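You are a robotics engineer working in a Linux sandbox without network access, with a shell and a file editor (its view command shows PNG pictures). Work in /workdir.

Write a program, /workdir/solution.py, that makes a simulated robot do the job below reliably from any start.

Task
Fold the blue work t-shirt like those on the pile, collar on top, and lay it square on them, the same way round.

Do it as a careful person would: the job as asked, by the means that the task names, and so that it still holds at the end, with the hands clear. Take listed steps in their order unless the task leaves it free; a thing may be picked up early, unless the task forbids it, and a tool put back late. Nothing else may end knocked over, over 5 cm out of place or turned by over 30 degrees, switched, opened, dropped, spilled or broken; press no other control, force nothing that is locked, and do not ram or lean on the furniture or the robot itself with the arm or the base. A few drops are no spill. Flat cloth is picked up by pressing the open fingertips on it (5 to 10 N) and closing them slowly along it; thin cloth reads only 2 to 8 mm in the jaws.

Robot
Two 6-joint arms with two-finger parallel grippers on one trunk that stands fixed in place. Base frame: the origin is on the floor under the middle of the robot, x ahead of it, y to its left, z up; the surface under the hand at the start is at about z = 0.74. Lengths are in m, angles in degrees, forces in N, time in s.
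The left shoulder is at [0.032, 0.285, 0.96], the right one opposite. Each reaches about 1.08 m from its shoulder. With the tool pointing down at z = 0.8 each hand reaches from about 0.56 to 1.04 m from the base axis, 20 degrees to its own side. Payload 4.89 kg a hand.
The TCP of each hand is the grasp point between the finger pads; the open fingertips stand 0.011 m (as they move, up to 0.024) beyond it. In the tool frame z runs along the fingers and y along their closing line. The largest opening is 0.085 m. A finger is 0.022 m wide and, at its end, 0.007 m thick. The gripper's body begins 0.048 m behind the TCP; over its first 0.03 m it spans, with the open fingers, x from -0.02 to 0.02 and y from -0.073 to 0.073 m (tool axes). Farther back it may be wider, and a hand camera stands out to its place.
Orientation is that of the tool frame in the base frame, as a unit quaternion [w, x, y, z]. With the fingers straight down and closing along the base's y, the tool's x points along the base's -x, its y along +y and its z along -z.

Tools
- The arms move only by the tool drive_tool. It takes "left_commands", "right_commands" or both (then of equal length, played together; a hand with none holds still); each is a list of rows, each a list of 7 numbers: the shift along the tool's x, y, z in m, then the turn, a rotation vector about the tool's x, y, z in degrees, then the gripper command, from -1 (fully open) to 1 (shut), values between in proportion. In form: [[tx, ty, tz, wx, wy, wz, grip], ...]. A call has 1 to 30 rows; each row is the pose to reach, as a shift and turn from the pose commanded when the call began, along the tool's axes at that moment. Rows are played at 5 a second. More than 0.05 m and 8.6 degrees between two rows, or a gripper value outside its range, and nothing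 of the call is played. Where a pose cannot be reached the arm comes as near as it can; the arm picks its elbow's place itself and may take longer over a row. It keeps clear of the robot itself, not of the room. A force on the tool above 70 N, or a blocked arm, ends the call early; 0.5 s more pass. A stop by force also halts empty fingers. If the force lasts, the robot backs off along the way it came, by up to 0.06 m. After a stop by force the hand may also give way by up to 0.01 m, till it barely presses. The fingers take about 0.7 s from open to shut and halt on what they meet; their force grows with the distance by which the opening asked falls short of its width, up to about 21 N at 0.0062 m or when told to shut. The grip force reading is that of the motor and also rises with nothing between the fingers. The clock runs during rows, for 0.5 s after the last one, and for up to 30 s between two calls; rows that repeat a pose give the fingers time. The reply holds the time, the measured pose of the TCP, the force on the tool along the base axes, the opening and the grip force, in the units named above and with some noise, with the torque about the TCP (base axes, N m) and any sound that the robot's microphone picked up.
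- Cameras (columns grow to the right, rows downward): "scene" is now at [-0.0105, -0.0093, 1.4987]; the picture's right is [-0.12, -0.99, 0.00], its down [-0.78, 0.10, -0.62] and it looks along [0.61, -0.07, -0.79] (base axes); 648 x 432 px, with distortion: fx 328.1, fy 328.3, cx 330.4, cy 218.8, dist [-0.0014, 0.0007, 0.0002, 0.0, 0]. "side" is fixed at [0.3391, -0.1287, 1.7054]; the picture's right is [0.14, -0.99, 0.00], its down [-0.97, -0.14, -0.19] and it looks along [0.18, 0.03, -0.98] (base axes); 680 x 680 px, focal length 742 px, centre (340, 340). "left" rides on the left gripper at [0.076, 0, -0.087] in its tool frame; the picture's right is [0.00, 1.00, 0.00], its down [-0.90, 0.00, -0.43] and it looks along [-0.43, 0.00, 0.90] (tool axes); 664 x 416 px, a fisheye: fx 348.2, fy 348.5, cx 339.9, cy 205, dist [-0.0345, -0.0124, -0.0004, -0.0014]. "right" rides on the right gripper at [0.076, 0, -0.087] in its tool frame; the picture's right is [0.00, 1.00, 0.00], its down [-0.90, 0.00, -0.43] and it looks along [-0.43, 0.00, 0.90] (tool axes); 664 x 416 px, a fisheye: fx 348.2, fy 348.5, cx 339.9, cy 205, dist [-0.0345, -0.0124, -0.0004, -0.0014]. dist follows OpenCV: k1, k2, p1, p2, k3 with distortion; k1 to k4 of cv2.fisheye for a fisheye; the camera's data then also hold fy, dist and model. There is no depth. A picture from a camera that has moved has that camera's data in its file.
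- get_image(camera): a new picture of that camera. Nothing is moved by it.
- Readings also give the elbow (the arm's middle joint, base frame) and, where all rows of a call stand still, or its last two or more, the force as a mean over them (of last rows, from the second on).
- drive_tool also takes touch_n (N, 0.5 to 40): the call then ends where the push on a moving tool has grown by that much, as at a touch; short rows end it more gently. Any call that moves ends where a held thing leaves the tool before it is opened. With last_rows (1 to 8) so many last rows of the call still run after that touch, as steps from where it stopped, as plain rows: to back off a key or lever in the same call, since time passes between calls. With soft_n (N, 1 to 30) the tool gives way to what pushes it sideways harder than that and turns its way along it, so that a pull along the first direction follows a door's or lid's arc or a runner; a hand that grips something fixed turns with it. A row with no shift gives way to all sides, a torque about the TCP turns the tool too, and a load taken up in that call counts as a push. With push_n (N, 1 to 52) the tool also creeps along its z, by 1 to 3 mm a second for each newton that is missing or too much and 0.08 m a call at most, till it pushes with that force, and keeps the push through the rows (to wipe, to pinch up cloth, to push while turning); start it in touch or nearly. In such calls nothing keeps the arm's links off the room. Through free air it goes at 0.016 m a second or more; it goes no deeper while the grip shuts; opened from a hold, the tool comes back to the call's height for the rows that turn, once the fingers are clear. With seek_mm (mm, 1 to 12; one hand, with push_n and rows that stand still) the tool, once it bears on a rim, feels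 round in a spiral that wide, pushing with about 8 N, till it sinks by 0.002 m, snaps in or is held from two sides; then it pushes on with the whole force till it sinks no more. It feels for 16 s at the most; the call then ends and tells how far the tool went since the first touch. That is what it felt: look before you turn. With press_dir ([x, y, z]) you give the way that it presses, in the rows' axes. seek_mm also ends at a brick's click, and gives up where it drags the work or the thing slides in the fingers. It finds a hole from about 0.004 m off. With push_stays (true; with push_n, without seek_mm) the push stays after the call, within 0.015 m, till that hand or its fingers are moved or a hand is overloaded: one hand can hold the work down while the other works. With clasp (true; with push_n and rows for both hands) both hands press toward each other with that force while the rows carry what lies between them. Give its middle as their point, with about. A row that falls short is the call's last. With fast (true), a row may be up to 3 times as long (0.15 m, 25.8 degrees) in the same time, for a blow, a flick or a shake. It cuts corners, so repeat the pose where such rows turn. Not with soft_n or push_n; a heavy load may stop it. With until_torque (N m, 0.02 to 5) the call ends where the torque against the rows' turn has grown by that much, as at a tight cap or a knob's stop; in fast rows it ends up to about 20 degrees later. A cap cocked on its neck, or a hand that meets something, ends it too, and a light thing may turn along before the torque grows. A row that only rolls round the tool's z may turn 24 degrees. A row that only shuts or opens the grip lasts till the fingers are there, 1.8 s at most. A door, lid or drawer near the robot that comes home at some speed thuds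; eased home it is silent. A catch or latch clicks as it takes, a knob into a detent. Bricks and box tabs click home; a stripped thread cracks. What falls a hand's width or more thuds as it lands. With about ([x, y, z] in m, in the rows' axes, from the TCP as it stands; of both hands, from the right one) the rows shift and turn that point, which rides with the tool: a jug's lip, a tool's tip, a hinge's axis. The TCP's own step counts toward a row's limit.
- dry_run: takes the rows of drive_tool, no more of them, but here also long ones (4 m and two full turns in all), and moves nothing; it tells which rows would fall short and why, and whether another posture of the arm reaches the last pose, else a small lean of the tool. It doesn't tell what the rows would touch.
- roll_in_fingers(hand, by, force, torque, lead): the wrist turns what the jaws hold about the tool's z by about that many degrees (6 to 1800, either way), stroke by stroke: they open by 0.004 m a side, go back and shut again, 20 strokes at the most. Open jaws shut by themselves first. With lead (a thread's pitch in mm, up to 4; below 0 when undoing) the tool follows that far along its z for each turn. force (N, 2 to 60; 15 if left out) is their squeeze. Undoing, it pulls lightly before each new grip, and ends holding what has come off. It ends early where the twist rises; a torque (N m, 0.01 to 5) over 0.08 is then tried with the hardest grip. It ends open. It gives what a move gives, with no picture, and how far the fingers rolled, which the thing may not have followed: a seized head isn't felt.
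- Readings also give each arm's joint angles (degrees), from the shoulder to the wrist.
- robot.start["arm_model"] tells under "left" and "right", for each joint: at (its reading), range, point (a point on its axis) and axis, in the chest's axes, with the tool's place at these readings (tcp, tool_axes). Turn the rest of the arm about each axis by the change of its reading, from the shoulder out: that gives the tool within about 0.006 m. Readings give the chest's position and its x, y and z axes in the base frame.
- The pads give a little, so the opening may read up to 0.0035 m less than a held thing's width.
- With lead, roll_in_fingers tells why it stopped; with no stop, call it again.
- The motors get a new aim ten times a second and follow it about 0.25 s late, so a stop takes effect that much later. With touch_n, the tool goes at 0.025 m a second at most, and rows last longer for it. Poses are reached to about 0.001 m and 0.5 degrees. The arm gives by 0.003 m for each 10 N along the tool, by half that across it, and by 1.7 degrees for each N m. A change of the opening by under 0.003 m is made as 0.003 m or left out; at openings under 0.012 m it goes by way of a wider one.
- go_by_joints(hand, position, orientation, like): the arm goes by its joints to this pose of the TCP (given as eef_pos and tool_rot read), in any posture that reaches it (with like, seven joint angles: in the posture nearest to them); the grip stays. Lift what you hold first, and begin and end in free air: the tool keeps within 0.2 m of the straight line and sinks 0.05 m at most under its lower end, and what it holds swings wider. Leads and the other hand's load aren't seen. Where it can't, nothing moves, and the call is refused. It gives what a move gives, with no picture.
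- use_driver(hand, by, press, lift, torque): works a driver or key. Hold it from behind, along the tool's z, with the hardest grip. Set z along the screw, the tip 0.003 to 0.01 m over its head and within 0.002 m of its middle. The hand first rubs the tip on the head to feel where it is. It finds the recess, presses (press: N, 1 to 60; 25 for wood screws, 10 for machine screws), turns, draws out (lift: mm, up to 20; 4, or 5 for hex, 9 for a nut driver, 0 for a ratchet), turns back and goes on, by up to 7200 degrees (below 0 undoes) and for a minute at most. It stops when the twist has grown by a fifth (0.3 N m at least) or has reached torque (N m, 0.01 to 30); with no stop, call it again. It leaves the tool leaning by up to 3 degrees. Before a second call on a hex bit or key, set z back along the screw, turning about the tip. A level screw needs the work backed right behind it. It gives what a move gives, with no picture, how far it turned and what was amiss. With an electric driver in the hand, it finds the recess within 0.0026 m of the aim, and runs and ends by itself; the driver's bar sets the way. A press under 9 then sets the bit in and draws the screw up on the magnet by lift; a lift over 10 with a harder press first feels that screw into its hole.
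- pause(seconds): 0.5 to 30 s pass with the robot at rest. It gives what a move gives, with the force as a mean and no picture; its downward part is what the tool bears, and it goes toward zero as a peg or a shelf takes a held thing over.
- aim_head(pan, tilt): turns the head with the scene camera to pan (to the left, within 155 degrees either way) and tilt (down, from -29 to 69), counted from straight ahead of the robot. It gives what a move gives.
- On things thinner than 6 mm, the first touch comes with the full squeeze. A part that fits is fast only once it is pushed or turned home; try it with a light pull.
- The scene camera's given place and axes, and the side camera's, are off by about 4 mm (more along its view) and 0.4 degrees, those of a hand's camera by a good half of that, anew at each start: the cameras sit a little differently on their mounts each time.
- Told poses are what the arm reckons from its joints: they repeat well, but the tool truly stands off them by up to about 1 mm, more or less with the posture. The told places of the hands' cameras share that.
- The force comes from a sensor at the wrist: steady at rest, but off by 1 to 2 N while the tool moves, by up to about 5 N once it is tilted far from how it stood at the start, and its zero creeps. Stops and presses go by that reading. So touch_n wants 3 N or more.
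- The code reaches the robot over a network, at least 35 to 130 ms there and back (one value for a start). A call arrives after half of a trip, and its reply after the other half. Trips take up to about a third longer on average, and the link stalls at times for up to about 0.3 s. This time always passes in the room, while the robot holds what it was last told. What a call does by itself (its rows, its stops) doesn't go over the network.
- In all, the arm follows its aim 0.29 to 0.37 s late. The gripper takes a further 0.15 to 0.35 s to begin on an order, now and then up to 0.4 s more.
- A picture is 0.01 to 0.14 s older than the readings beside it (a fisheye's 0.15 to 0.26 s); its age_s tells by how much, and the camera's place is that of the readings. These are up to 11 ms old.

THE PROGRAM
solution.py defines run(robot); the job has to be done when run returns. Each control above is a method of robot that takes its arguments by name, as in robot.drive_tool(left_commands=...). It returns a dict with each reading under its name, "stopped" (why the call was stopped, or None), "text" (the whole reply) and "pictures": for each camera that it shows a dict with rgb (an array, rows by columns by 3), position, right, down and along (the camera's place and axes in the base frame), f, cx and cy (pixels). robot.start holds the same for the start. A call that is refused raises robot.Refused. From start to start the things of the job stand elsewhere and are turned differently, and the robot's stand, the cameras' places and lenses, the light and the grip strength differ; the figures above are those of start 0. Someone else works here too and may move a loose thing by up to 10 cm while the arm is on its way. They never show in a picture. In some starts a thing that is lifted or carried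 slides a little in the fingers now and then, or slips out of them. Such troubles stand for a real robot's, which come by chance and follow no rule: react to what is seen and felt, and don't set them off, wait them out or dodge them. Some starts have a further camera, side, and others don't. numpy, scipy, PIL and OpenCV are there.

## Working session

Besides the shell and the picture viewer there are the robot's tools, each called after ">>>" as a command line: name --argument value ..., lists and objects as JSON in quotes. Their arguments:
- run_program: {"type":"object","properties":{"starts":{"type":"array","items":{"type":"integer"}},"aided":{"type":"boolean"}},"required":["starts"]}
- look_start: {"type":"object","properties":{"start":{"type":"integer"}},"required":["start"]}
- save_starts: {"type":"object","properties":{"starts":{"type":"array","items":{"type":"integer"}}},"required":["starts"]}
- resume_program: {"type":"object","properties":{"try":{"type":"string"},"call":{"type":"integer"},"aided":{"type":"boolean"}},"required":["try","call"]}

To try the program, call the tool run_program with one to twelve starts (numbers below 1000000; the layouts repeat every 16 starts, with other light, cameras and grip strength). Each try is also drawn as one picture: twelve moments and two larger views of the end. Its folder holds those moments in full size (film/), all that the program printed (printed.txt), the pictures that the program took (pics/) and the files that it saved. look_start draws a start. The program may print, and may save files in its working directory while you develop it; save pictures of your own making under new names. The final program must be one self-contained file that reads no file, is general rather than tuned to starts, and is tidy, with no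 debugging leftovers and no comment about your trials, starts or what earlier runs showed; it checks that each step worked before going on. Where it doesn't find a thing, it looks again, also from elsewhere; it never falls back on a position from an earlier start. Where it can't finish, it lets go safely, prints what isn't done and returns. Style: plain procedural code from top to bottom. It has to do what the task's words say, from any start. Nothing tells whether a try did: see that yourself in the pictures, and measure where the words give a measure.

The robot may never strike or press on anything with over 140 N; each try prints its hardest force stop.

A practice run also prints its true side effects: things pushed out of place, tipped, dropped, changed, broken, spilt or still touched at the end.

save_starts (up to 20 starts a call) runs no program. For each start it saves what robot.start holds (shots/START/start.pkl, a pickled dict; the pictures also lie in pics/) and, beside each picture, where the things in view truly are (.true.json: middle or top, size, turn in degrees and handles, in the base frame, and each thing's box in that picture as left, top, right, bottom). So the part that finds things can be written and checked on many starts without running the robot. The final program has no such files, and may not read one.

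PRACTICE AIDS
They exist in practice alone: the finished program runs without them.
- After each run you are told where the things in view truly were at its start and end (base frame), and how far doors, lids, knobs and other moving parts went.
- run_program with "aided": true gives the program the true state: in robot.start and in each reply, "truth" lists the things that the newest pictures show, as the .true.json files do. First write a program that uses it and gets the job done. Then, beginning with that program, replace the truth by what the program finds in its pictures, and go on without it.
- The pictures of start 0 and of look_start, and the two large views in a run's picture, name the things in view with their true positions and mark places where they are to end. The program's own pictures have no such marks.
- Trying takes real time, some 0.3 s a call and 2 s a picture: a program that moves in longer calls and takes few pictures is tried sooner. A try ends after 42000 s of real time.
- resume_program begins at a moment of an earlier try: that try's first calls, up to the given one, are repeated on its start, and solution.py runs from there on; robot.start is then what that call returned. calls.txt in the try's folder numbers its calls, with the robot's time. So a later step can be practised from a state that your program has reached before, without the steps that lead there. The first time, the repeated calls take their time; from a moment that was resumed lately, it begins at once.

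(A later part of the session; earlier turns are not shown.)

View /workdir/v/m0.png

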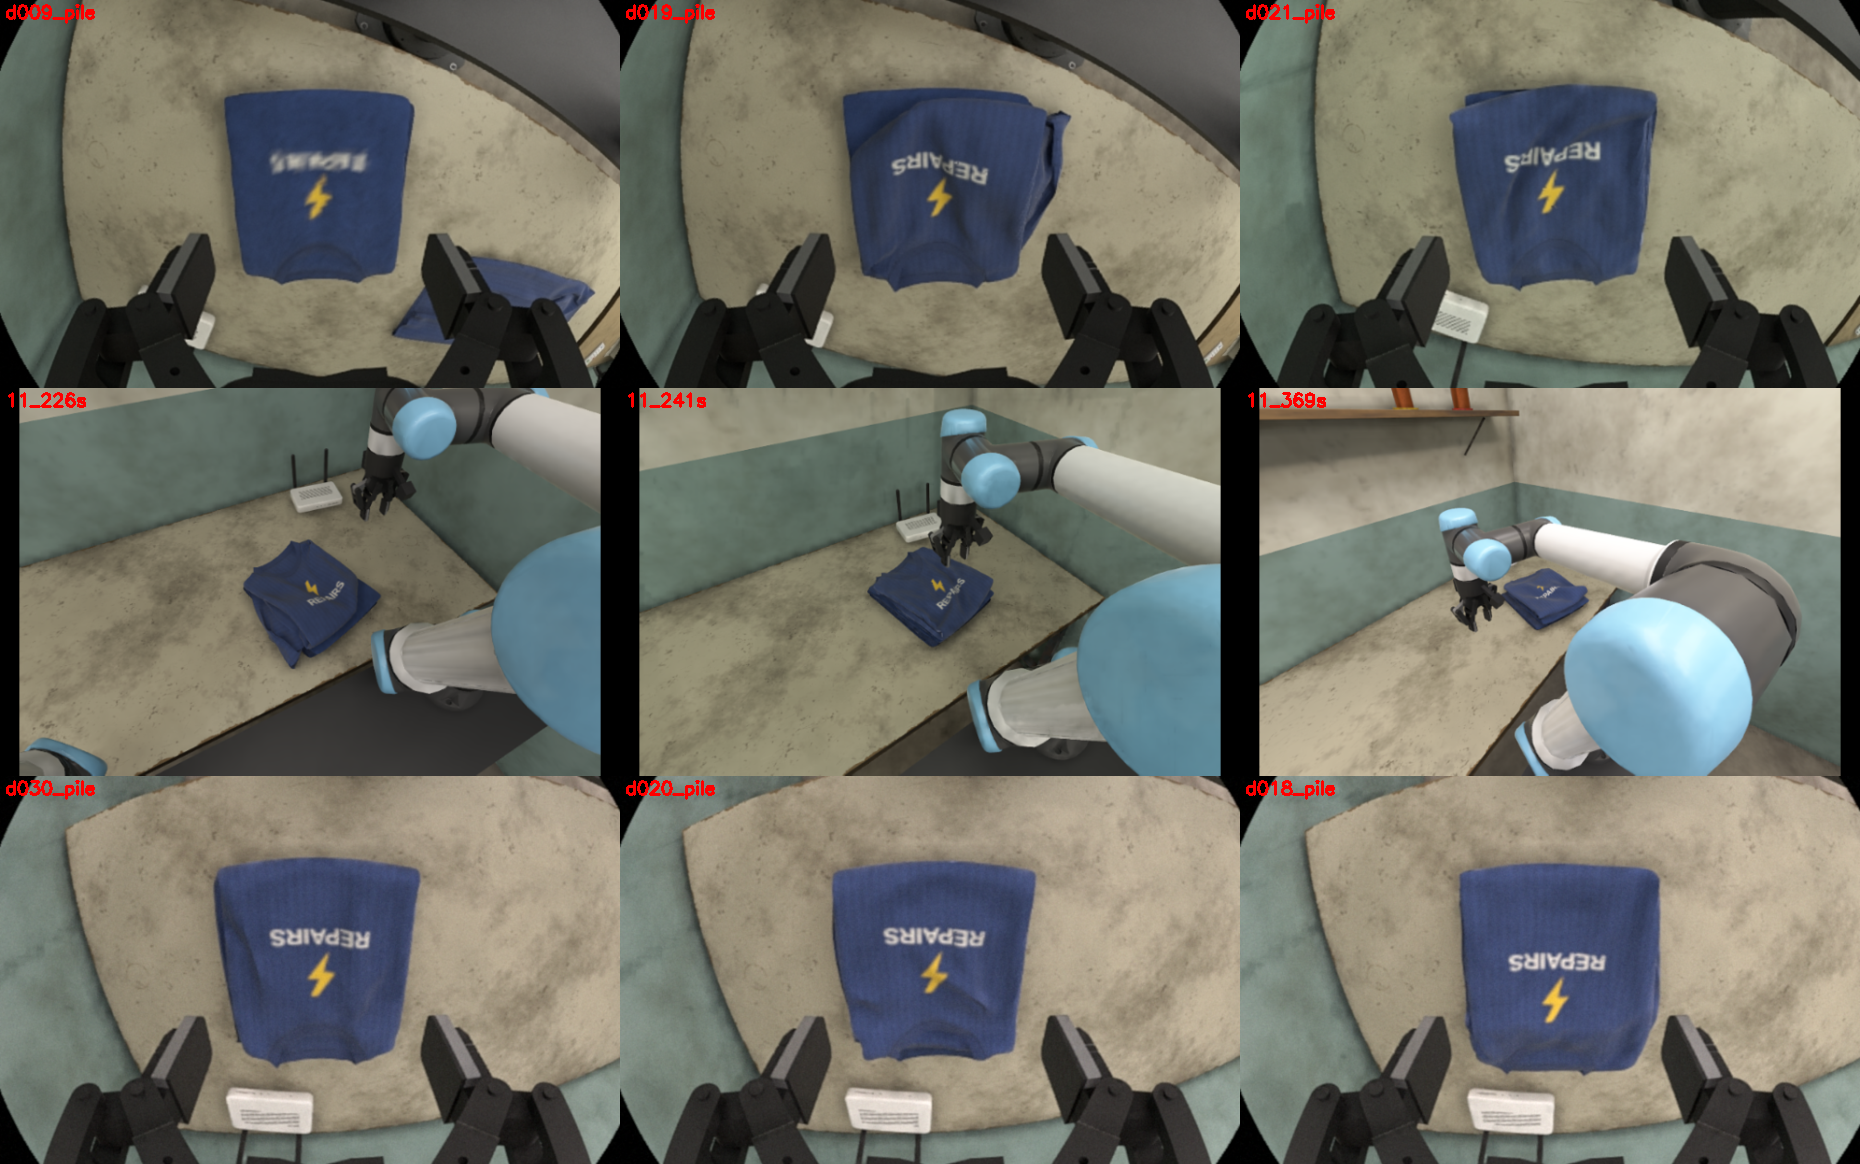

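```bash
cd /workdir && for r in 022_start5 023_start5 024_start29 024_start23; do echo == $r; grep -v "pic \|truth \(left\|scene\)" runs/$r/log.txt | sed -n '/^pile goal/,$p' | cut -c1-200 | head -48; done
```

```text
== 022_start5
pile goal [0.54, -0.48, -4.913]
t=165.4 n=3 real=1 | l [0.64  0.304 1.01 ] F[0.3, 0.1, 0.5] w=0.0851 | r [ 0.37  -0.466  1.14 ] F[0.3, -0.2, 0.1] w=0.0851
   truth right [[0.671, -0.214, 0.747], [0.567, -0.229, 0.763], [0.696, 0.298, 0.767], [0.576, 0.323, 0.745]] [0.619, 0.44, 0.742] 0.53 0.771
t=168.1 n=9 real=1 | l [ 0.737 -0.225  0.883] F[0.5, 0.2, 0.0] w=0.0453 | r [ 0.508 -0.224  0.884] F[1.4, -0.6, 0.8] w=0.0453
   truth right [[0.671, -0.214, 0.747], [0.567, -0.229, 0.763], [0.696, 0.298, 0.767], [0.576, 0.323, 0.745]] [0.619, 0.44, 0.742] 0.53 0.771
target left [0.74, -0.225] [0.005, 1.0] 0 -> [0.74, -0.222] [0.005, 1.0]
target right [0.516, -0.224] [0.005, 1.0] 0 -> [0.516, -0.231] [0.005, 1.0]
t=170.0 n=5 real=9 | l [ 0.737 -0.204  0.768] F[0.3, 0.8, 6.2] w=0.0304 | r [ 0.509 -0.212  0.769] F[0.5, -0.8, 11.3] w=0.0308
t=172.4 n=5 real=36 | l [ 0.736 -0.191  0.769] F[0.1, -0.7, 12.0] w=0.0044 | r [ 0.509 -0.198  0.769] F[1.4, -1.9, 13.9] w=0.0039
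hem pull 0.124
t=178.0 n=23 real=86 | l [0.745 0.166 0.844] F[-0.4, 0.2, 0.0] w=0.0039 | r [0.514 0.153 0.842] F[0.0, 0.3, 0.8] w=0.0039
   truth right [[0.685, 0.143, 0.827], [0.569, 0.153, 0.823], [0.697, 0.194, 0.767], [0.578, 0.222, 0.745]] [0.622, 0.339, 0.742] 0.32 0.832
shoulders [0.749, 0.337] [0.523, 0.334] guess [0.631, 0.312]
t=181.1 n=11 real=44 | l [0.754 0.31  0.773] F[-0.8, 0.0, 0.8] w=0.0623 | r [0.524 0.31  0.77 ] F[1.0, -1.4, 2.0] w=0.0621
   truth right [[0.683, 0.284, 0.779], [0.568, 0.293, 0.774], [0.698, 0.225, 0.755], [0.575, 0.252, 0.745]] [0.626, 0.364, 0.742] 0.28 0.781
t=182.3 n=2 real=16 | l [0.754 0.309 0.768] F[-2.4, -1.2, 9.9] w=0.0633 | r [0.524 0.311 0.766] F[-0.3, -2.7, 9.3] w=0.0628
t=185.3 n=5 real=54 | l [0.757 0.278 0.774] F[0.3, -1.6, 17.9] w=0.008 | r [0.525 0.282 0.771] F[0.0, 0.9, 18.4] w=0.0189
t=187.1 n=2 real=28 | l [0.757 0.278 0.774] F[-0.2, -1.3, 10.3] w=0.0076 | r [0.525 0.282 0.773] F[1.4, 0.7, 12.1] w=0.0085
   truth right [[0.687, 0.266, 0.784], [0.568, 0.281, 0.775], [0.698, 0.223, 0.755], [0.576, 0.248, 0.745]] [0.63, 0.326, 0.748] 0.25 0.786
last grip [0.637, 0.281] 0.223 0.276
t=194.5 n=30 real=94 | l [ 0.404 -0.262  1.102] F[-1.2, -1.4, -0.9] w=0.0069 | r [ 0.343 -0.491  1.108] F[0.1, 1.2, 0.2] w=0.0071
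t=196.4 n=6 real=23 | l [ 0.338 -0.339  1.108] F[-0.9, -0.4, -1.0] w=0.0069 | r [ 0.318 -0.577  1.11 ] F[0.6, 2.1, -0.7] w=0.0069
   truth right [[0.361, -0.4, 1.097], [0.338, -0.529, 1.097], [0.328, -0.409, 1.004], [0.322, -0.52, 1.022]] [0.285, -0.464, 1.095] 0.07 1.114
t=201.5 n=20 real=64 | l [ 0.633 -0.361  0.819] F[-3.4, -0.3, 2.0] w=0.0069 | r [ 0.612 -0.602  0.82 ] F[-2.0, 2.5, 2.1] w=0.0071
   truth right [[0.656, -0.421, 0.811], [0.632, -0.554, 0.802], [0.549, -0.429, 0.79], [0.555, -0.54, 0.799]] [0.603, -0.494, 0.832] 0.25 0.849
sweep 0.065 left [-0.2  -0.49 -0.85] [ 0.24 -0.53 -0.81] right [-0.19  0.02 -0.98] [-0.19  0.02 -0.98]
t=205.0 n=13 real=35 | l [ 0.705 -0.368  0.872] F[-0.1, 1.0, -0.8] w=0.0347 | r [ 0.694 -0.61   0.872] F[-0.1, 0.2, 0.1] w=0.0352
   truth right [[0.669, -0.441, 0.781], [0.64, -0.549, 0.79], [0.551, -0.429, 0.79], [0.556, -0.538, 0.801]] [0.661, -0.494, 0.785] 0.26 0.829
t=208.7 n=14 real=2 | l [0.42  0.62  1.049] F[0.1, 0.4, -0.2] w=0.0449 | r [ 0.694 -0.61   0.872] F[-0.3, 0.2, 0.0] w=0.0352
t=211.3 n=9 real=1 | l [0.421 0.62  1.049] F[0.4, 0.1, 0.0] w=0.0449 | r [ 0.369 -0.467  1.14 ] F[-0.2, 0.1, 0.5] w=0.0851
   truth right [[0.669, -0.441, 0.781], [0.64, -0.549, 0.79], [0.551, -0.429, 0.79], [0.556, -0.538, 0.801]] [0.661, -0.494, 0.785] 0.26 0.829
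draw [-0.003, -0.017]
t=213.6 n=7 real=1 | l [0.421 0.62  1.049] F[-0.1, 0.3, 0.5] w=0.0449 | r [ 0.678 -0.496  0.872] F[0.2, -0.4, -0.7] w=0.0805
t=214.7 n=2 real=2 | l [0.421 0.62  1.049] F[0.0, 0.5, 0.4] w=0.0449 | r [ 0.678 -0.496  0.807] F[0.5, 0.8, 0.3] w=0.0805
   >> stopped in row 10 (right hand): the force on the tool changed by as much as was asked; the commanded pose now lies on the row's line, as far along as the tool got
t=217.4 n=10 real=22 | l [0.421 0.62  1.049] F[-0.1, 0.1, 0.5] w=0.0449 | r [ 0.678 -0.496  0.792] F[0.6, -0.2, 0.1] w=0.0805
   truth right [[0.669, -0.441, 0.781], [0.64, -0.549, 0.79], [0.551, -0.429, 0.79], [0.556, -0.538, 0.801]] [0.661, -0.494, 0.785] 0.26 0.829
t=218.8 n=3 real=15 | l [0.421 0.62  1.049] F[-0.1, 0.0, 0.6] w=0.0449 | r [ 0.695 -0.494  0.789] F[-1.1, -1.8, 2.4] w=0.0805
   truth right [[0.671, -0.441, 0.78], [0.641, -0.549, 0.789], [0.553, -0.429, 0.789], [0.558, -0.538, 0.8]] [0.663, -0.495, 0.784] 0.26 0.828
t=220.1 n=2 real=7 | l [0.421 0.62  1.049] F[0.3, 0.0, 0.3] w=0.0449 | r [ 0.694 -0.494  0.873] F[0.6, -0.6, -0.6] w=0.0805
t=222.2 n=7 real=3 | l [0.421 0.62  1.049] F[0.4, 0.3, 0.2] w=0.0449 | r [ 0.37  -0.465  1.138] F[0.3, 0.7, 0.2] w=0.0851
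   truth right [[0.671, -0.441, 0.781], [0.641, -0.549, 0.79], [0.553, -0.429, 0.79], [0.558, -0.538, 0.801]] [0.663, -0.495, 0.785] 0.26 0.829
stack [-0.152, -0.196] [0.138, 0.142] print 847 1049 [-0.004, -0.084] [-0.002, -0.076]
t=224.2 n=3 real=1 | l [0.42 0.62 1.05] F[0.0, 0.6, 0.3] w=0.0449 | r [ 0.42 -0.4   1.05] F[0.0, -0.9, 0.5] w=0.0453
== 023_start5
pile goal [0.54, -0.481, -5.053]
t=165.4 n=3 real=1 | l [0.64  0.304 1.009] F[0.5, 0.0, 0.2] w=0.0851 | r [ 0.37  -0.467  1.14 ] F[0.4, -0.2, 0.3] w=0.0851
   truth right [[0.671, -0.214, 0.747], [0.567, -0.229, 0.763], [0.696, 0.298, 0.767], [0.576, 0.323, 0.745]] [0.619, 0.44, 0.742] 0.53 0.771
t=168.1 n=9 real=1 | l [ 0.736 -0.226  0.882] F[0.5, 0.3, 0.5] w=0.0453 | r [ 0.509 -0.224  0.884] F[1.4, -0.5, 0.6] w=0.0453
   truth right [[0.671, -0.214, 0.747], [0.567, -0.229, 0.763], [0.696, 0.298, 0.767], [0.576, 0.323, 0.745]] [0.619, 0.44, 0.742] 0.53 0.771
target left [0.741, -0.225] [0.005, 1.0] 0 -> [0.741, -0.222] [0.005, 1.0]
target right [0.517, -0.224] [0.005, 1.0] 0 -> [0.517, -0.23] [0.005, 1.0]
t=170.0 n=5 real=7 | l [ 0.737 -0.203  0.768] F[-0.3, -0.1, 6.2] w=0.0304 | r [ 0.509 -0.212  0.769] F[0.4, -0.4, 11.8] w=0.0308
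t=171.8 n=5 real=17 | l [ 0.736 -0.19   0.769] F[0.4, -2.2, 9.5] w=0.0032 | r [ 0.51  -0.198  0.769] F[0.8, -3.7, 18.2] w=0.0039
hem pull 0.124
t=177.5 n=23 real=52 | l [0.751 0.162 0.844] F[-0.6, 0.0, 0.5] w=0.0028 | r [0.516 0.154 0.841] F[0.6, 0.0, -0.1] w=0.0039
   truth right [[0.695, 0.14, 0.831], [0.572, 0.15, 0.825], [0.696, 0.198, 0.767], [0.576, 0.226, 0.745]] [0.622, 0.343, 0.742] 0.31 0.841
shoulders [0.746, 0.34] [0.522, 0.339] guess [0.631, 0.312]
t=181.3 n=15 real=37 | l [0.752 0.314 0.771] F[-1.4, 0.0, 2.1] w=0.0623 | r [0.523 0.315 0.767] F[0.4, 0.8, 3.4] w=0.0628
   truth right [[0.687, 0.281, 0.777], [0.572, 0.275, 0.774], [0.7, 0.222, 0.754], [0.577, 0.243, 0.745]] [0.621, 0.358, 0.742] 0.28 0.783
t=183.8 n=2 real=28 | l [0.751 0.313 0.767] F[-0.1, -0.9, 11.0] w=0.0633 | r [0.523 0.314 0.764] F[0.6, -2.5, 10.5] w=0.0633
t=185.9 n=5 real=28 | l [0.754 0.284 0.772] F[-1.7, 3.7, 17.5] w=0.0087 | r [0.523 0.286 0.771] F[2.2, 1.2, 16.4] w=0.0097
t=187.0 n=2 real=17 | l [0.754 0.284 0.773] F[0.0, 3.2, 11.2] w=0.0071 | r [0.524 0.285 0.772] F[2.5, 1.2, 10.1] w=0.0092
   truth right [[0.69, 0.273, 0.778], [0.569, 0.268, 0.773], [0.699, 0.22, 0.756], [0.578, 0.242, 0.745]] [0.62, 0.317, 0.749] 0.25 0.784
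last grip [0.635, 0.285] 0.222 0.276
t=194.3 n=30 real=110 | l [ 0.406 -0.262  1.107] F[-1.5, -1.3, -1.2] w=0.0053 | r [ 0.34  -0.491  1.104] F[0.1, 1.3, 0.2] w=0.0085
t=196.2 n=6 real=30 | l [ 0.339 -0.34   1.109] F[-1.1, -0.4, -0.4] w=0.0053 | r [ 0.317 -0.577  1.11 ] F[0.8, 1.8, -0.7] w=0.0085
   truth right [[0.358, -0.4, 1.1], [0.35, -0.533, 1.088], [0.329, -0.404, 0.987], [0.316, -0.515, 1.008]] [0.296, -0.474, 1.092] 0.06 1.111
t=201.4 n=20 real=78 | l [ 0.624 -0.364  0.823] F[-3.9, -0.1, 6.5] w=0.0053 | r [ 0.612 -0.602  0.821] F[-2.4, 2.4, 3.1] w=0.0087
   truth right [[0.654, -0.428, 0.8], [0.637, -0.551, 0.791], [0.539, -0.421, 0.797], [0.544, -0.532, 0.794]] [0.588, -0.501, 0.811] 0.25 0.827
sweep 0.065 left [ 0.11 -0.36 -0.93] [ 0.42 -0.38 -0.82] right [-0.19  0.02 -0.98] [-0.19  0.02 -0.98]
t=204.9 n=13 real=38 | l [ 0.7   -0.371  0.874] F[0.6, 0.8, -0.7] w=0.0352 | r [ 0.694 -0.609  0.872] F[0.1, 0.3, -0.3] w=0.0347
   truth right [[0.662, -0.44, 0.781], [0.646, -0.543, 0.79], [0.543, -0.42, 0.796], [0.549, -0.532, 0.796]] [0.674, -0.5, 0.781] 0.28 0.819
t=208.8 n=14 real=2 | l [0.416 0.62  1.045] F[0.3, 0.2, -0.3] w=0.0453 | r [ 0.694 -0.609  0.872] F[-0.6, 0.5, 0.3] w=0.0347
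t=211.3 n=9 real=1 | l [0.416 0.62  1.045] F[0.0, 0.5, 0.3] w=0.0453 | r [ 0.369 -0.468  1.139] F[0.0, 0.3, 0.4] w=0.0849
   truth right [[0.662, -0.44, 0.781], [0.646, -0.543, 0.79], [0.543, -0.42, 0.796], [0.549, -0.532, 0.796]] [0.674, -0.5, 0.781] 0.28 0.819
draw [0.007, -0.016]
t=213.3 n=6 real=1 | l [0.416 0.62  1.045] F[-0.2, 0.1, 0.5] w=0.0453 | r [ 0.642 -0.491  0.873] F[0.1, -0.4, 1.2] w=0.08
t=214.4 n=2 real=4 | l [0.416 0.62  1.045] F[0.0, 0.1, 0.4] w=0.0453 | r [ 0.643 -0.49   0.806] F[-0.5, -0.4, 0.2] w=0.08
   >> stopped in row 7 (right hand): the force on the tool changed by as much as was asked; the commanded pose now lies on the row's line, as far along as the tool got
t=216.3 n=9 real=17 | l [0.416 0.62  1.045] F[-0.3, 0.5, 0.6] w=0.0453 | r [ 0.644 -0.491  0.798] F[0.4, -0.1, 2.2] w=0.0805
   truth right [[0.661, -0.439, 0.781], [0.647, -0.544, 0.783], [0.543, -0.42, 0.796], [0.549, -0.532, 0.796]] [0.676, -0.498, 0.781] 0.28 0.819
t=217.8 n=3 real=11 | l [0.416 0.62  1.045] F[0.1, 0.4, 0.5] w=0.0453 | r [ 0.662 -0.493  0.797] F[-0.8, 0.5, 0.1] w=0.08
   truth right [[0.662, -0.439, 0.781], [0.647, -0.544, 0.783], [0.543, -0.42, 0.796], [0.549, -0.532, 0.794]] [0.68, -0.498, 0.781] 0.28 0.819
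t=219.2 n=2 real=7 | l [0.416 0.62  1.045] F[0.0, 0.7, 0.4] w=0.0453 | r [ 0.662 -0.492  0.872] F[0.3, 0.5, -0.4] w=0.08
t=221.3 n=7 real=1 | l [0.416 0.62  1.045] F[0.5, 0.6, 0.3] w=0.0453 | r [ 0.371 -0.466  1.14 ] F[0.0, -0.6, 0.6] w=0.0849
   truth right [[0.662, -0.439, 0.781], [0.647, -0.543, 0.785], [0.543, -0.42, 0.796], [0.549, -0.532, 0.794]] [0.679, -0.498, 0.781] 0.28 0.819
draw [0.006, -0.015]
t=223.5 n=6 real=1 | l [0.416 0.62  1.046] F[-0.3, 0.2, 0.5] w=0.0453 | r [ 0.662 -0.494  0.872] F[0.3, -0.3, 0.1] w=0.08
t=224.6 n=2 real=0 | l [0.416 0.62  1.045] F[-0.4, 0.2, 0.0] w=0.0453 | r [ 0.663 -0.492  0.807] F[0.0, -0.4, 0.5] w=0.08
   >> stopped in row 10 (right hand): the force on the tool changed by as much as was asked; the commanded pose now lies on the row's line, as far along as the tool got
t=227.1 n=10 real=15 | l [0.416 0.62  1.045] F[-0.4, 0.2, 0.1] w=0.0453 | r [ 0.663 -0.492  0.794] F[0.3, -0.6, 1.8] w=0.08
   truth right [[0.662, -0.439, 0.78], [0.646, -0.544, 0.781], [0.543, -0.42, 0.796], [0.549, -0.532, 0.794]] [0.679, -0.498, 0.781] 0.28 0.819
== 024_start29
pile goal [0.593, -0.433, 13.171]
t=169.9 n=3 real=1 | l [0.646 0.366 1.01 ] F[0.1, 0.0, 0.7] w=0.0847 | r [ 0.428 -0.472  1.14 ] F[-0.2, -0.5, 0.3] w=0.0851
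   truth right [[0.657, -0.161, 0.748], [0.576, -0.164, 0.772], [0.672, 0.344, 0.758], [0.564, 0.376, 0.746]] [0.625, 0.499, 0.742] 0.52 0.786
t=172.6 n=9 real=1 | l [ 0.724 -0.172  0.881] F[-0.3, 0.1, -0.2] w=0.0449 | r [ 0.506 -0.169  0.884] F[-0.5, -0.3, 0.7] w=0.0451
   truth right [[0.657, -0.161, 0.748], [0.576, -0.164, 0.772], [0.672, 0.344, 0.758], [0.564, 0.376, 0.746]] [0.625, 0.499, 0.742] 0.52 0.786
target left [0.724, -0.171] [0.01, 1.0] 0 -> [0.725, -0.165] [0.01, 1.0]
target right [0.513, -0.169] [0.01, 1.0] 0 -> [0.513, -0.175] [0.01, 1.0]
t=174.5 n=5 real=10 | l [ 0.725 -0.147  0.767] F[-1.4, 0.5, 7.5] w=0.0299 | r [ 0.506 -0.157  0.767] F[-0.2, -0.5, 4.3] w=0.0304
t=176.2 n=5 real=22 | l [ 0.725 -0.134  0.768] F[-0.1, -3.3, 12.3] w=0.0044 | r [ 0.505 -0.142  0.767] F[-0.9, -1.6, 5.6] w=0.0024
hem pull 0.188 left [ 0.   -0.01 -1.  ] -1 right [ 0.34 -0.   -0.94] -1
t=182.2 n=24 real=122 | l [0.734 0.163 0.844] F[-0.2, -0.7, -0.5] w=0.0035 | r [0.512 0.153 0.847] F[0.1, -0.5, -0.2] w=0.0024
   truth right [[0.672, 0.117, 0.82], [0.568, 0.158, 0.818], [0.681, 0.177, 0.757], [0.572, 0.209, 0.746]] [0.634, 0.334, 0.742] 0.32 0.837
shoulders [0.746, 0.333] [0.525, 0.329] guess [0.622, 0.314]
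t=184.6 n=7 real=39 | l [0.749 0.245 0.81 ] F[1.0, -3.4, -1.1] w=0.0035 | r [0.529 0.246 0.808] F[-0.2, -0.5, 0.3] w=0.0024
   truth right [[0.69, 0.202, 0.785], [0.578, 0.266, 0.78], [0.682, 0.179, 0.75], [0.572, 0.209, 0.745]] [0.635, 0.334, 0.742] 0.29 0.808
shoulders [0.741, 0.335] [0.525, 0.328] guess [0.635, 0.331]
t=187.5 n=10 real=34 | l [0.743 0.301 0.767] F[0.4, -0.8, 2.5] w=0.0739 | r [0.528 0.303 0.764] F[0.9, -0.4, 2.4] w=0.0748
   truth right [[0.682, 0.248, 0.789], [0.581, 0.281, 0.753], [0.682, 0.18, 0.751], [0.573, 0.212, 0.745]] [0.637, 0.335, 0.742] 0.28 0.791
t=188.8 n=2 real=14 | l [0.743 0.3   0.763] F[0.5, -3.0, 10.4] w=0.0752 | r [0.527 0.303 0.761] F[2.0, -1.4, 9.2] w=0.0757
t=192.6 n=5 real=58 | l [0.748 0.265 0.771] F[2.7, -1.3, 14.6] w=0.004 | r [0.527 0.267 0.77 ] F[-0.2, -1.2, 15.1] w=0.0068
last grip [0.633, 0.266] 0.213 0.277
t=200.0 n=30 real=98 | l [ 0.439 -0.281  1.101] F[-0.3, 1.9, -0.9] w=0.0033 | r [ 0.432 -0.508  1.102] F[0.1, -0.3, -1.0] w=0.0059
t=201.9 n=6 real=42 | l [ 0.374 -0.362  1.11 ] F[-0.8, 0.9, -0.8] w=0.0033 | r [ 0.427 -0.585  1.111] F[0.1, -0.3, -0.8] w=0.0059
t=206.9 n=20 real=128 | l [ 0.662 -0.296  0.819] F[-3.0, 1.5, 3.4] w=0.0035 | r [ 0.717 -0.518  0.822] F[-1.0, -0.6, 0.9] w=0.0064
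   truth right [[0.698, -0.358, 0.784], [0.717, -0.457, 0.808], [0.568, -0.409, 0.791], [0.601, -0.484, 0.802]] [0.662, -0.434, 0.803] 0.25 0.826
sweep 0.065 left [-0.1  -0.38 -0.92] [ 0.06 -0.34 -0.94] right [-0.17 -0.03 -0.98] [-0.17 -0.03 -0.98]
t=210.4 n=13 real=49 | l [ 0.738 -0.279  0.868] F[-0.7, 2.0, 0.4] w=0.0348 | r [ 0.796 -0.5    0.873] F[-0.3, -0.4, -0.2] w=0.0352
t=213.9 n=13 real=2 | l [0.419 0.62  1.046] F[0.7, 0.4, -0.1] w=0.0449 | r [ 0.797 -0.5    0.874] F[0.0, -0.5, -0.3] w=0.0352
t=216.7 n=10 real=2 | l [0.419 0.621 1.047] F[-0.7, -0.4, -0.6] w=0.0449 | r [ 0.69 -0.41  0.94] F[0.0, -0.1, 0.3] w=0.0851
   truth right [[0.703, -0.363, 0.782], [0.728, -0.449, 0.789], [0.57, -0.408, 0.791], [0.605, -0.484, 0.802]] [0.732, -0.409, 0.781] 0.27 0.823
collar [-0.007, 0.15] 0.8519371
t=218.5 n=2 real=1 | l [0.419 0.621 1.046] F[0.1, 0.0, -0.3] w=0.0449 | r [ 0.711 -0.412  0.872] F[0.2, 0.0, -0.2] w=0.0803
t=219.6 n=2 real=6 | l [0.419 0.621 1.047] F[-0.5, -0.4, 0.5] w=0.0449 | r [ 0.712 -0.412  0.807] F[0.5, -0.5, 0.6] w=0.0803
   >> stopped in row 9 (right hand): the force on the tool changed by as much as was asked; the commanded pose now lies on the row's line, as far along as the tool got
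t=221.9 n=10 real=32 | l [0.419 0.621 1.047] F[-0.6, -0.3, 0.6] w=0.0449 | r [ 0.712 -0.412  0.796] F[0.0, -0.2, 2.2] w=0.0803
t=223.2 n=3 real=20 | l [0.419 0.621 1.047] F[-0.6, -0.2, 0.5] w=0.0449 | r [ 0.733 -0.404  0.796] F[-0.5, -0.8, 0.5] w=0.0803
t=224.3 n=2 real=11 | l [0.42  0.62  1.047] F[0.5, 0.0, 0.0] w=0.0449 | r [ 0.733 -0.404  0.872] F[0.3, -0.3, -0.2] w=0.0803
t=225.8 n=4 real=1 | l [0.419 0.621 1.047] F[0.0, 0.7, -0.1] w=0.0449 | r [ 0.69 -0.41  0.94] F[0.0, -0.5, 0.1] w=0.0851
   truth right [[0.699, -0.359, 0.784], [0.727, -0.447, 0.786], [0.571, -0.408, 0.792], [0.606, -0.482, 0.802]] [0.739, -0.403, 0.781] 0.27 0.823
collar [-0.003, 0.154] 0.6690258
t=227.7 n=2 real=1 | l [0.419 0.621 1.046] F[0.2, -0.3, -0.1] w=0.0449 | r [ 0.714 -0.407  0.872] F[-0.3, -0.5, 0.3] w=0.0803
t=228.8 n=2 real=4 | l [0.419 0.621 1.047] F[-0.1, -0.4, 0.5] w=0.0449 | r [ 0.714 -0.407  0.807] F[0.0, -0.2, 0.4] w=0.0803
   >> stopped in row 8 (right hand): the force on the tool changed by as much as was asked; the commanded pose now lies on the row's line, as far along as the tool got
t=231.0 n=10 real=22 | l [0.419 0.621 1.047] F[-0.3, -0.3, 0.6] w=0.0449 | r [ 0.714 -0.407  0.797] F[-0.2, 0.1, 2.2] w=0.0803
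t=232.3 n=3 real=15 | l [0.419 0.621 1.047] F[0.1, -0.7, 0.1] w=0.0449 | r [ 0.733 -0.402  0.796] F[-0.3, -0.2, -0.1] w=0.0803
t=233.4 n=2 real=8 | l [0.42  0.621 1.047] F[0.6, -0.8, 0.2] w=0.0449 | r [ 0.733 -0.402  0.872] F[-0.2, -0.4, -0.2] w=0.0803
t=234.9 n=4 real=1 | l [0.42  0.62  1.047] F[-0.2, -0.7, -0.3] w=0.0449 | r [ 0.69 -0.41  0.94] F[-0.1, -0.5, 0.3] w=0.0851
   truth right [[0.699, -0.359, 0.785], [0.727, -0.447, 0.785], [0.571, -0.408, 0.792], [0.606, -0.482, 0.802]] [0.74, -0.403, 0.781] 0.27 0.823
== 024_start23
pile goal [0.562, -0.514, 5.0]
t=272.6 n=8 real=2 | l [0.627 0.198 1.01 ] F[0.7, 1.0, 0.0] w=0.0853 | r [ 0.506 -1.064  0.872] F[-0.6, 0.8, 0.0] w=0.08
t=278.1 n=24 real=6 | l [0.626 0.198 1.01 ] F[0.3, 0.3, -0.3] w=0.0853 | r [ 0.576 -0.669  0.757] F[-1.1, -1.9, 0.2] w=0.08
t=279.8 n=5 real=1 | l [0.626 0.199 1.01 ] F[0.8, 0.2, -0.5] w=0.0853 | r [ 0.579 -0.708  0.912] F[-0.2, 0.4, -1.0] w=0.08
t=283.3 n=9 real=2 | l [0.627 0.199 1.01 ] F[0.3, 0.0, 0.3] w=0.0853 | r [ 0.393 -0.529  1.14 ] F[-0.4, 0.3, -0.6] w=0.0853
   truth right [[0.643, -0.323, 0.747], [0.559, -0.334, 0.761], [0.666, 0.184, 0.764], [0.554, 0.215, 0.745]] [0.619, 0.331, 0.742] 0.54 0.773
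pile seen [0.563, -0.52, 7.726] 0.259 [([0.56, -0.514, 0.769], 8.0), ([0.575, -0.509, 0.749], 5.0)]
t=284.7 n=3 real=1 | l [0.626 0.199 1.01 ] F[0.1, 0.0, 0.3] w=0.0853 | r [ 0.394 -0.543  1.14 ] F[-0.8, 0.9, -0.4] w=0.0853
   truth right [[0.643, -0.323, 0.747], [0.559, -0.334, 0.761], [0.666, 0.184, 0.764], [0.554, 0.215, 0.745]] [0.619, 0.331, 0.742] 0.54 0.773
no grasp {'left': (array([ 0.72788273, -0.33524351]), array([-0.00579928,  0.99998318]), 0), 'right': (array([ 0.51148274, -0.33649849]), array([-0.00579928,  0.99998318]), 0)}
t=287.7 n=10 real=2 | l [ 0.718 -0.332  0.884] F[0.6, 1.1, 0.1] w=0.0452 | r [ 0.496 -0.335  0.884] F[-1.7, -0.5, -0.5] w=0.0452
   truth right [[0.643, -0.323, 0.747], [0.559, -0.334, 0.761], [0.666, 0.184, 0.764], [0.554, 0.215, 0.745]] [0.619, 0.331, 0.742] 0.54 0.773
target left [0.728, -0.335] [-0.006, 1.0] 0 -> [0.728, -0.331] [-0.006, 1.0]
target right [0.511, -0.336] [-0.006, 1.0] 0 -> [0.512, -0.341] [-0.006, 1.0]
t=289.9 n=6 real=10 | l [ 0.722 -0.309  0.769] F[-0.6, 0.7, 6.0] w=0.0304 | r [ 0.504 -0.324  0.768] F[-2.0, -0.3, 7.6] w=0.0304
t=292.4 n=5 real=33 | l [ 0.72  -0.296  0.77 ] F[1.0, -2.1, 8.6] w=0.0036 | r [ 0.502 -0.308  0.768] F[-6.7, 1.3, 23.2] w=0.0032
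hem pull 0.02 left [ 0.29 -0.18 -0.94] -30 right [ 0.35  0.   -0.94] 0
t=299.2 n=24 real=71 | l [0.731 0.162 0.845] F[0.2, -0.4, -0.6] w=0.002 | r [0.503 0.152 0.842] F[-0.6, 0.2, -0.3] w=0.0032
   truth right [[0.658, 0.145, 0.813], [0.559, 0.141, 0.824], [0.666, 0.183, 0.764], [0.554, 0.215, 0.745]] [0.619, 0.331, 0.742] 0.33 0.834
shoulders [0.728, 0.337] [0.505, 0.317] guess [0.615, 0.313]
t=302.3 n=6 real=52 | l [0.734 0.242 0.81 ] F[1.6, -0.8, -0.9] w=0.002 | r [0.508 0.241 0.809] F[0.1, 0.2, 0.1] w=0.0032
   truth right [[0.657, 0.241, 0.792], [0.564, 0.237, 0.794], [0.666, 0.19, 0.758], [0.554, 0.215, 0.745]] [0.619, 0.331, 0.742] 0.29 0.8
shoulders [0.724, 0.339] [0.505, 0.319] guess [0.616, 0.327]
t=305.3 n=10 real=54 | l [0.728 0.301 0.766] F[1.2, -0.6, 0.5] w=0.0748 | r [0.507 0.3   0.764] F[0.0, 0.9, 2.7] w=0.0748
   truth right [[0.647, 0.269, 0.767], [0.554, 0.271, 0.78], [0.666, 0.195, 0.759], [0.553, 0.22, 0.745]] [0.619, 0.336, 0.742] 0.29 0.789
t=307.5 n=2 real=41 | l [0.728 0.3   0.762] F[-0.3, -0.2, 5.4] w=0.0752 | r [0.507 0.299 0.761] F[0.7, -1.3, 9.6] w=0.0768
t=311.3 n=5 real=82 | l [0.732 0.265 0.771] F[1.9, 0.5, 12.0] w=0.0076 | r [0.507 0.266 0.771] F[-1.4, 3.9, 19.0] w=0.0092
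last grip [0.615, 0.266] 0.216 0.275
t=318.7 n=30 real=116 | l [ 0.46  -0.28   1.103] F[0.0, -0.4, 0.1] w=0.0068 | r [ 0.401 -0.504  1.102] F[0.4, 1.8, -1.2] w=0.0068
t=321.0 n=8 real=40 | l [ 0.354 -0.427  1.107] F[0.6, 0.2, -0.2] w=0.0068 | r [ 0.385 -0.658  1.11 ] F[-0.6, 1.4, -1.1] w=0.0068
t=326.5 n=21 real=136 | l [ 0.64  -0.385  0.819] F[-2.6, -1.1, 3.8] w=0.0072 | r [ 0.677 -0.617  0.821] F[-1.7, 1.2, 0.8] w=0.0072
   truth right [[0.672, -0.464, 0.793], [0.695, -0.577, 0.796], [0.569, -0.479, 0.792], [0.6, -0.572, 0.793]] [0.638, -0.503, 0.814] 0.24 0.827
sweep 0.065 left [ 0.06 -0.5  -0.86] [ 0.21 -0.63 -0.75] right [-0.18 -0.02 -0.98] [-0.18 -0.02 -0.98]
t=330.1 n=13 real=72 | l [ 0.719 -0.371  0.866] F[0.0, 0.2, 1.4] w=0.0352 | r [ 0.759 -0.607  0.873] F[-0.1, 0.2, -0.6] w=0.0352
t=333.7 n=14 real=23 | l [0.421 0.621 1.046] F[1.1, 0.3, 0.0] w=0.0452 | r [ 0.759 -0.607  0.873] F[-0.5, 0.6, -0.1] w=0.0352
t=336.5 n=10 real=2 | l [0.421 0.621 1.047] F[0.0, -0.8, 0.8] w=0.0452 | r [ 0.663 -0.506  0.94 ] F[-1.0, 0.2, -0.5] w=0.0853
   truth right [[0.68, -0.473, 0.789], [0.704, -0.56, 0.787], [0.574, -0.478, 0.793], [0.617, -0.563, 0.793]] [0.738, -0.495, 0.781] 0.28 0.837
collar [0.003, 0.205] 0.6712953
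TROUBLE the collar does not lie over that of the shirt below
t=337.8 n=2 real=1 | l [0.42  0.62  1.051] F[0.6, 0.2, -0.6] w=0.0452 | r [ 0.663 -0.506  0.94 ] F[-0.6, 0.2, -0.7] w=0.0853
t=340.5 n=9 real=2 | l [0.42  0.62  1.051] F[1.3, 0.0, 0.1] w=0.0452 | r [ 0.537 -0.324  0.877] F[-1.6, -0.9, -1.4] w=0.08
t=346.8 n=24 real=69 | l [0.42  0.62  1.051] F[0.5, 0.1, -0.1] w=0.0452 | r [ 0.61  -0.731  0.765] F[-0.8, 1.8, 4.6] w=0.0868
t=348.5 n=5 real=18 | l [0.42  0.62  1.051] F[0.4, 0.0, 0.2] w=0.0452 | r [ 0.623 -0.69   0.915] F[-1.5, -0.3, -1.2] w=0.0792
t=351.3 n=10 real=2 | l [0.42  0.62  1.051] F[0.9, -0.7, 0.1] w=0.0452 | r [ 0.4   -0.833  1.14 ] F[-0.7, 0.7, -0.4] w=0.0853
   truth right [[0.681, -0.871, 0.789], [0.663, -0.96, 0.787], [0.585, -0.827, 0.793], [0.584, -0.923, 0.793]] [0.725, -0.917, 0.781] 0.28 0.835
pile seen [0.558, -0.855, -18.456] 0.306 [([0.558, -0.852, 0.769], -20.0), ([0.582, -0.823, 0.749], -21.0)]
t=352.5 n=2 real=1 | l [0.42 0.62 1.05] F[0.5, 0.4, 0.2] w=0.0452 | r [ 0.4   -0.833  1.139] F[-1.0, 0.6, -0.6] w=0.0853
t=355.2 n=9 real=1 | l [0.42 0.62 1.05] F[0.3, 0.4, 0.5] w=0.0452 | r [ 0.62  -0.667  0.875] F[-1.5, -1.0, -0.9] w=0.0804
```

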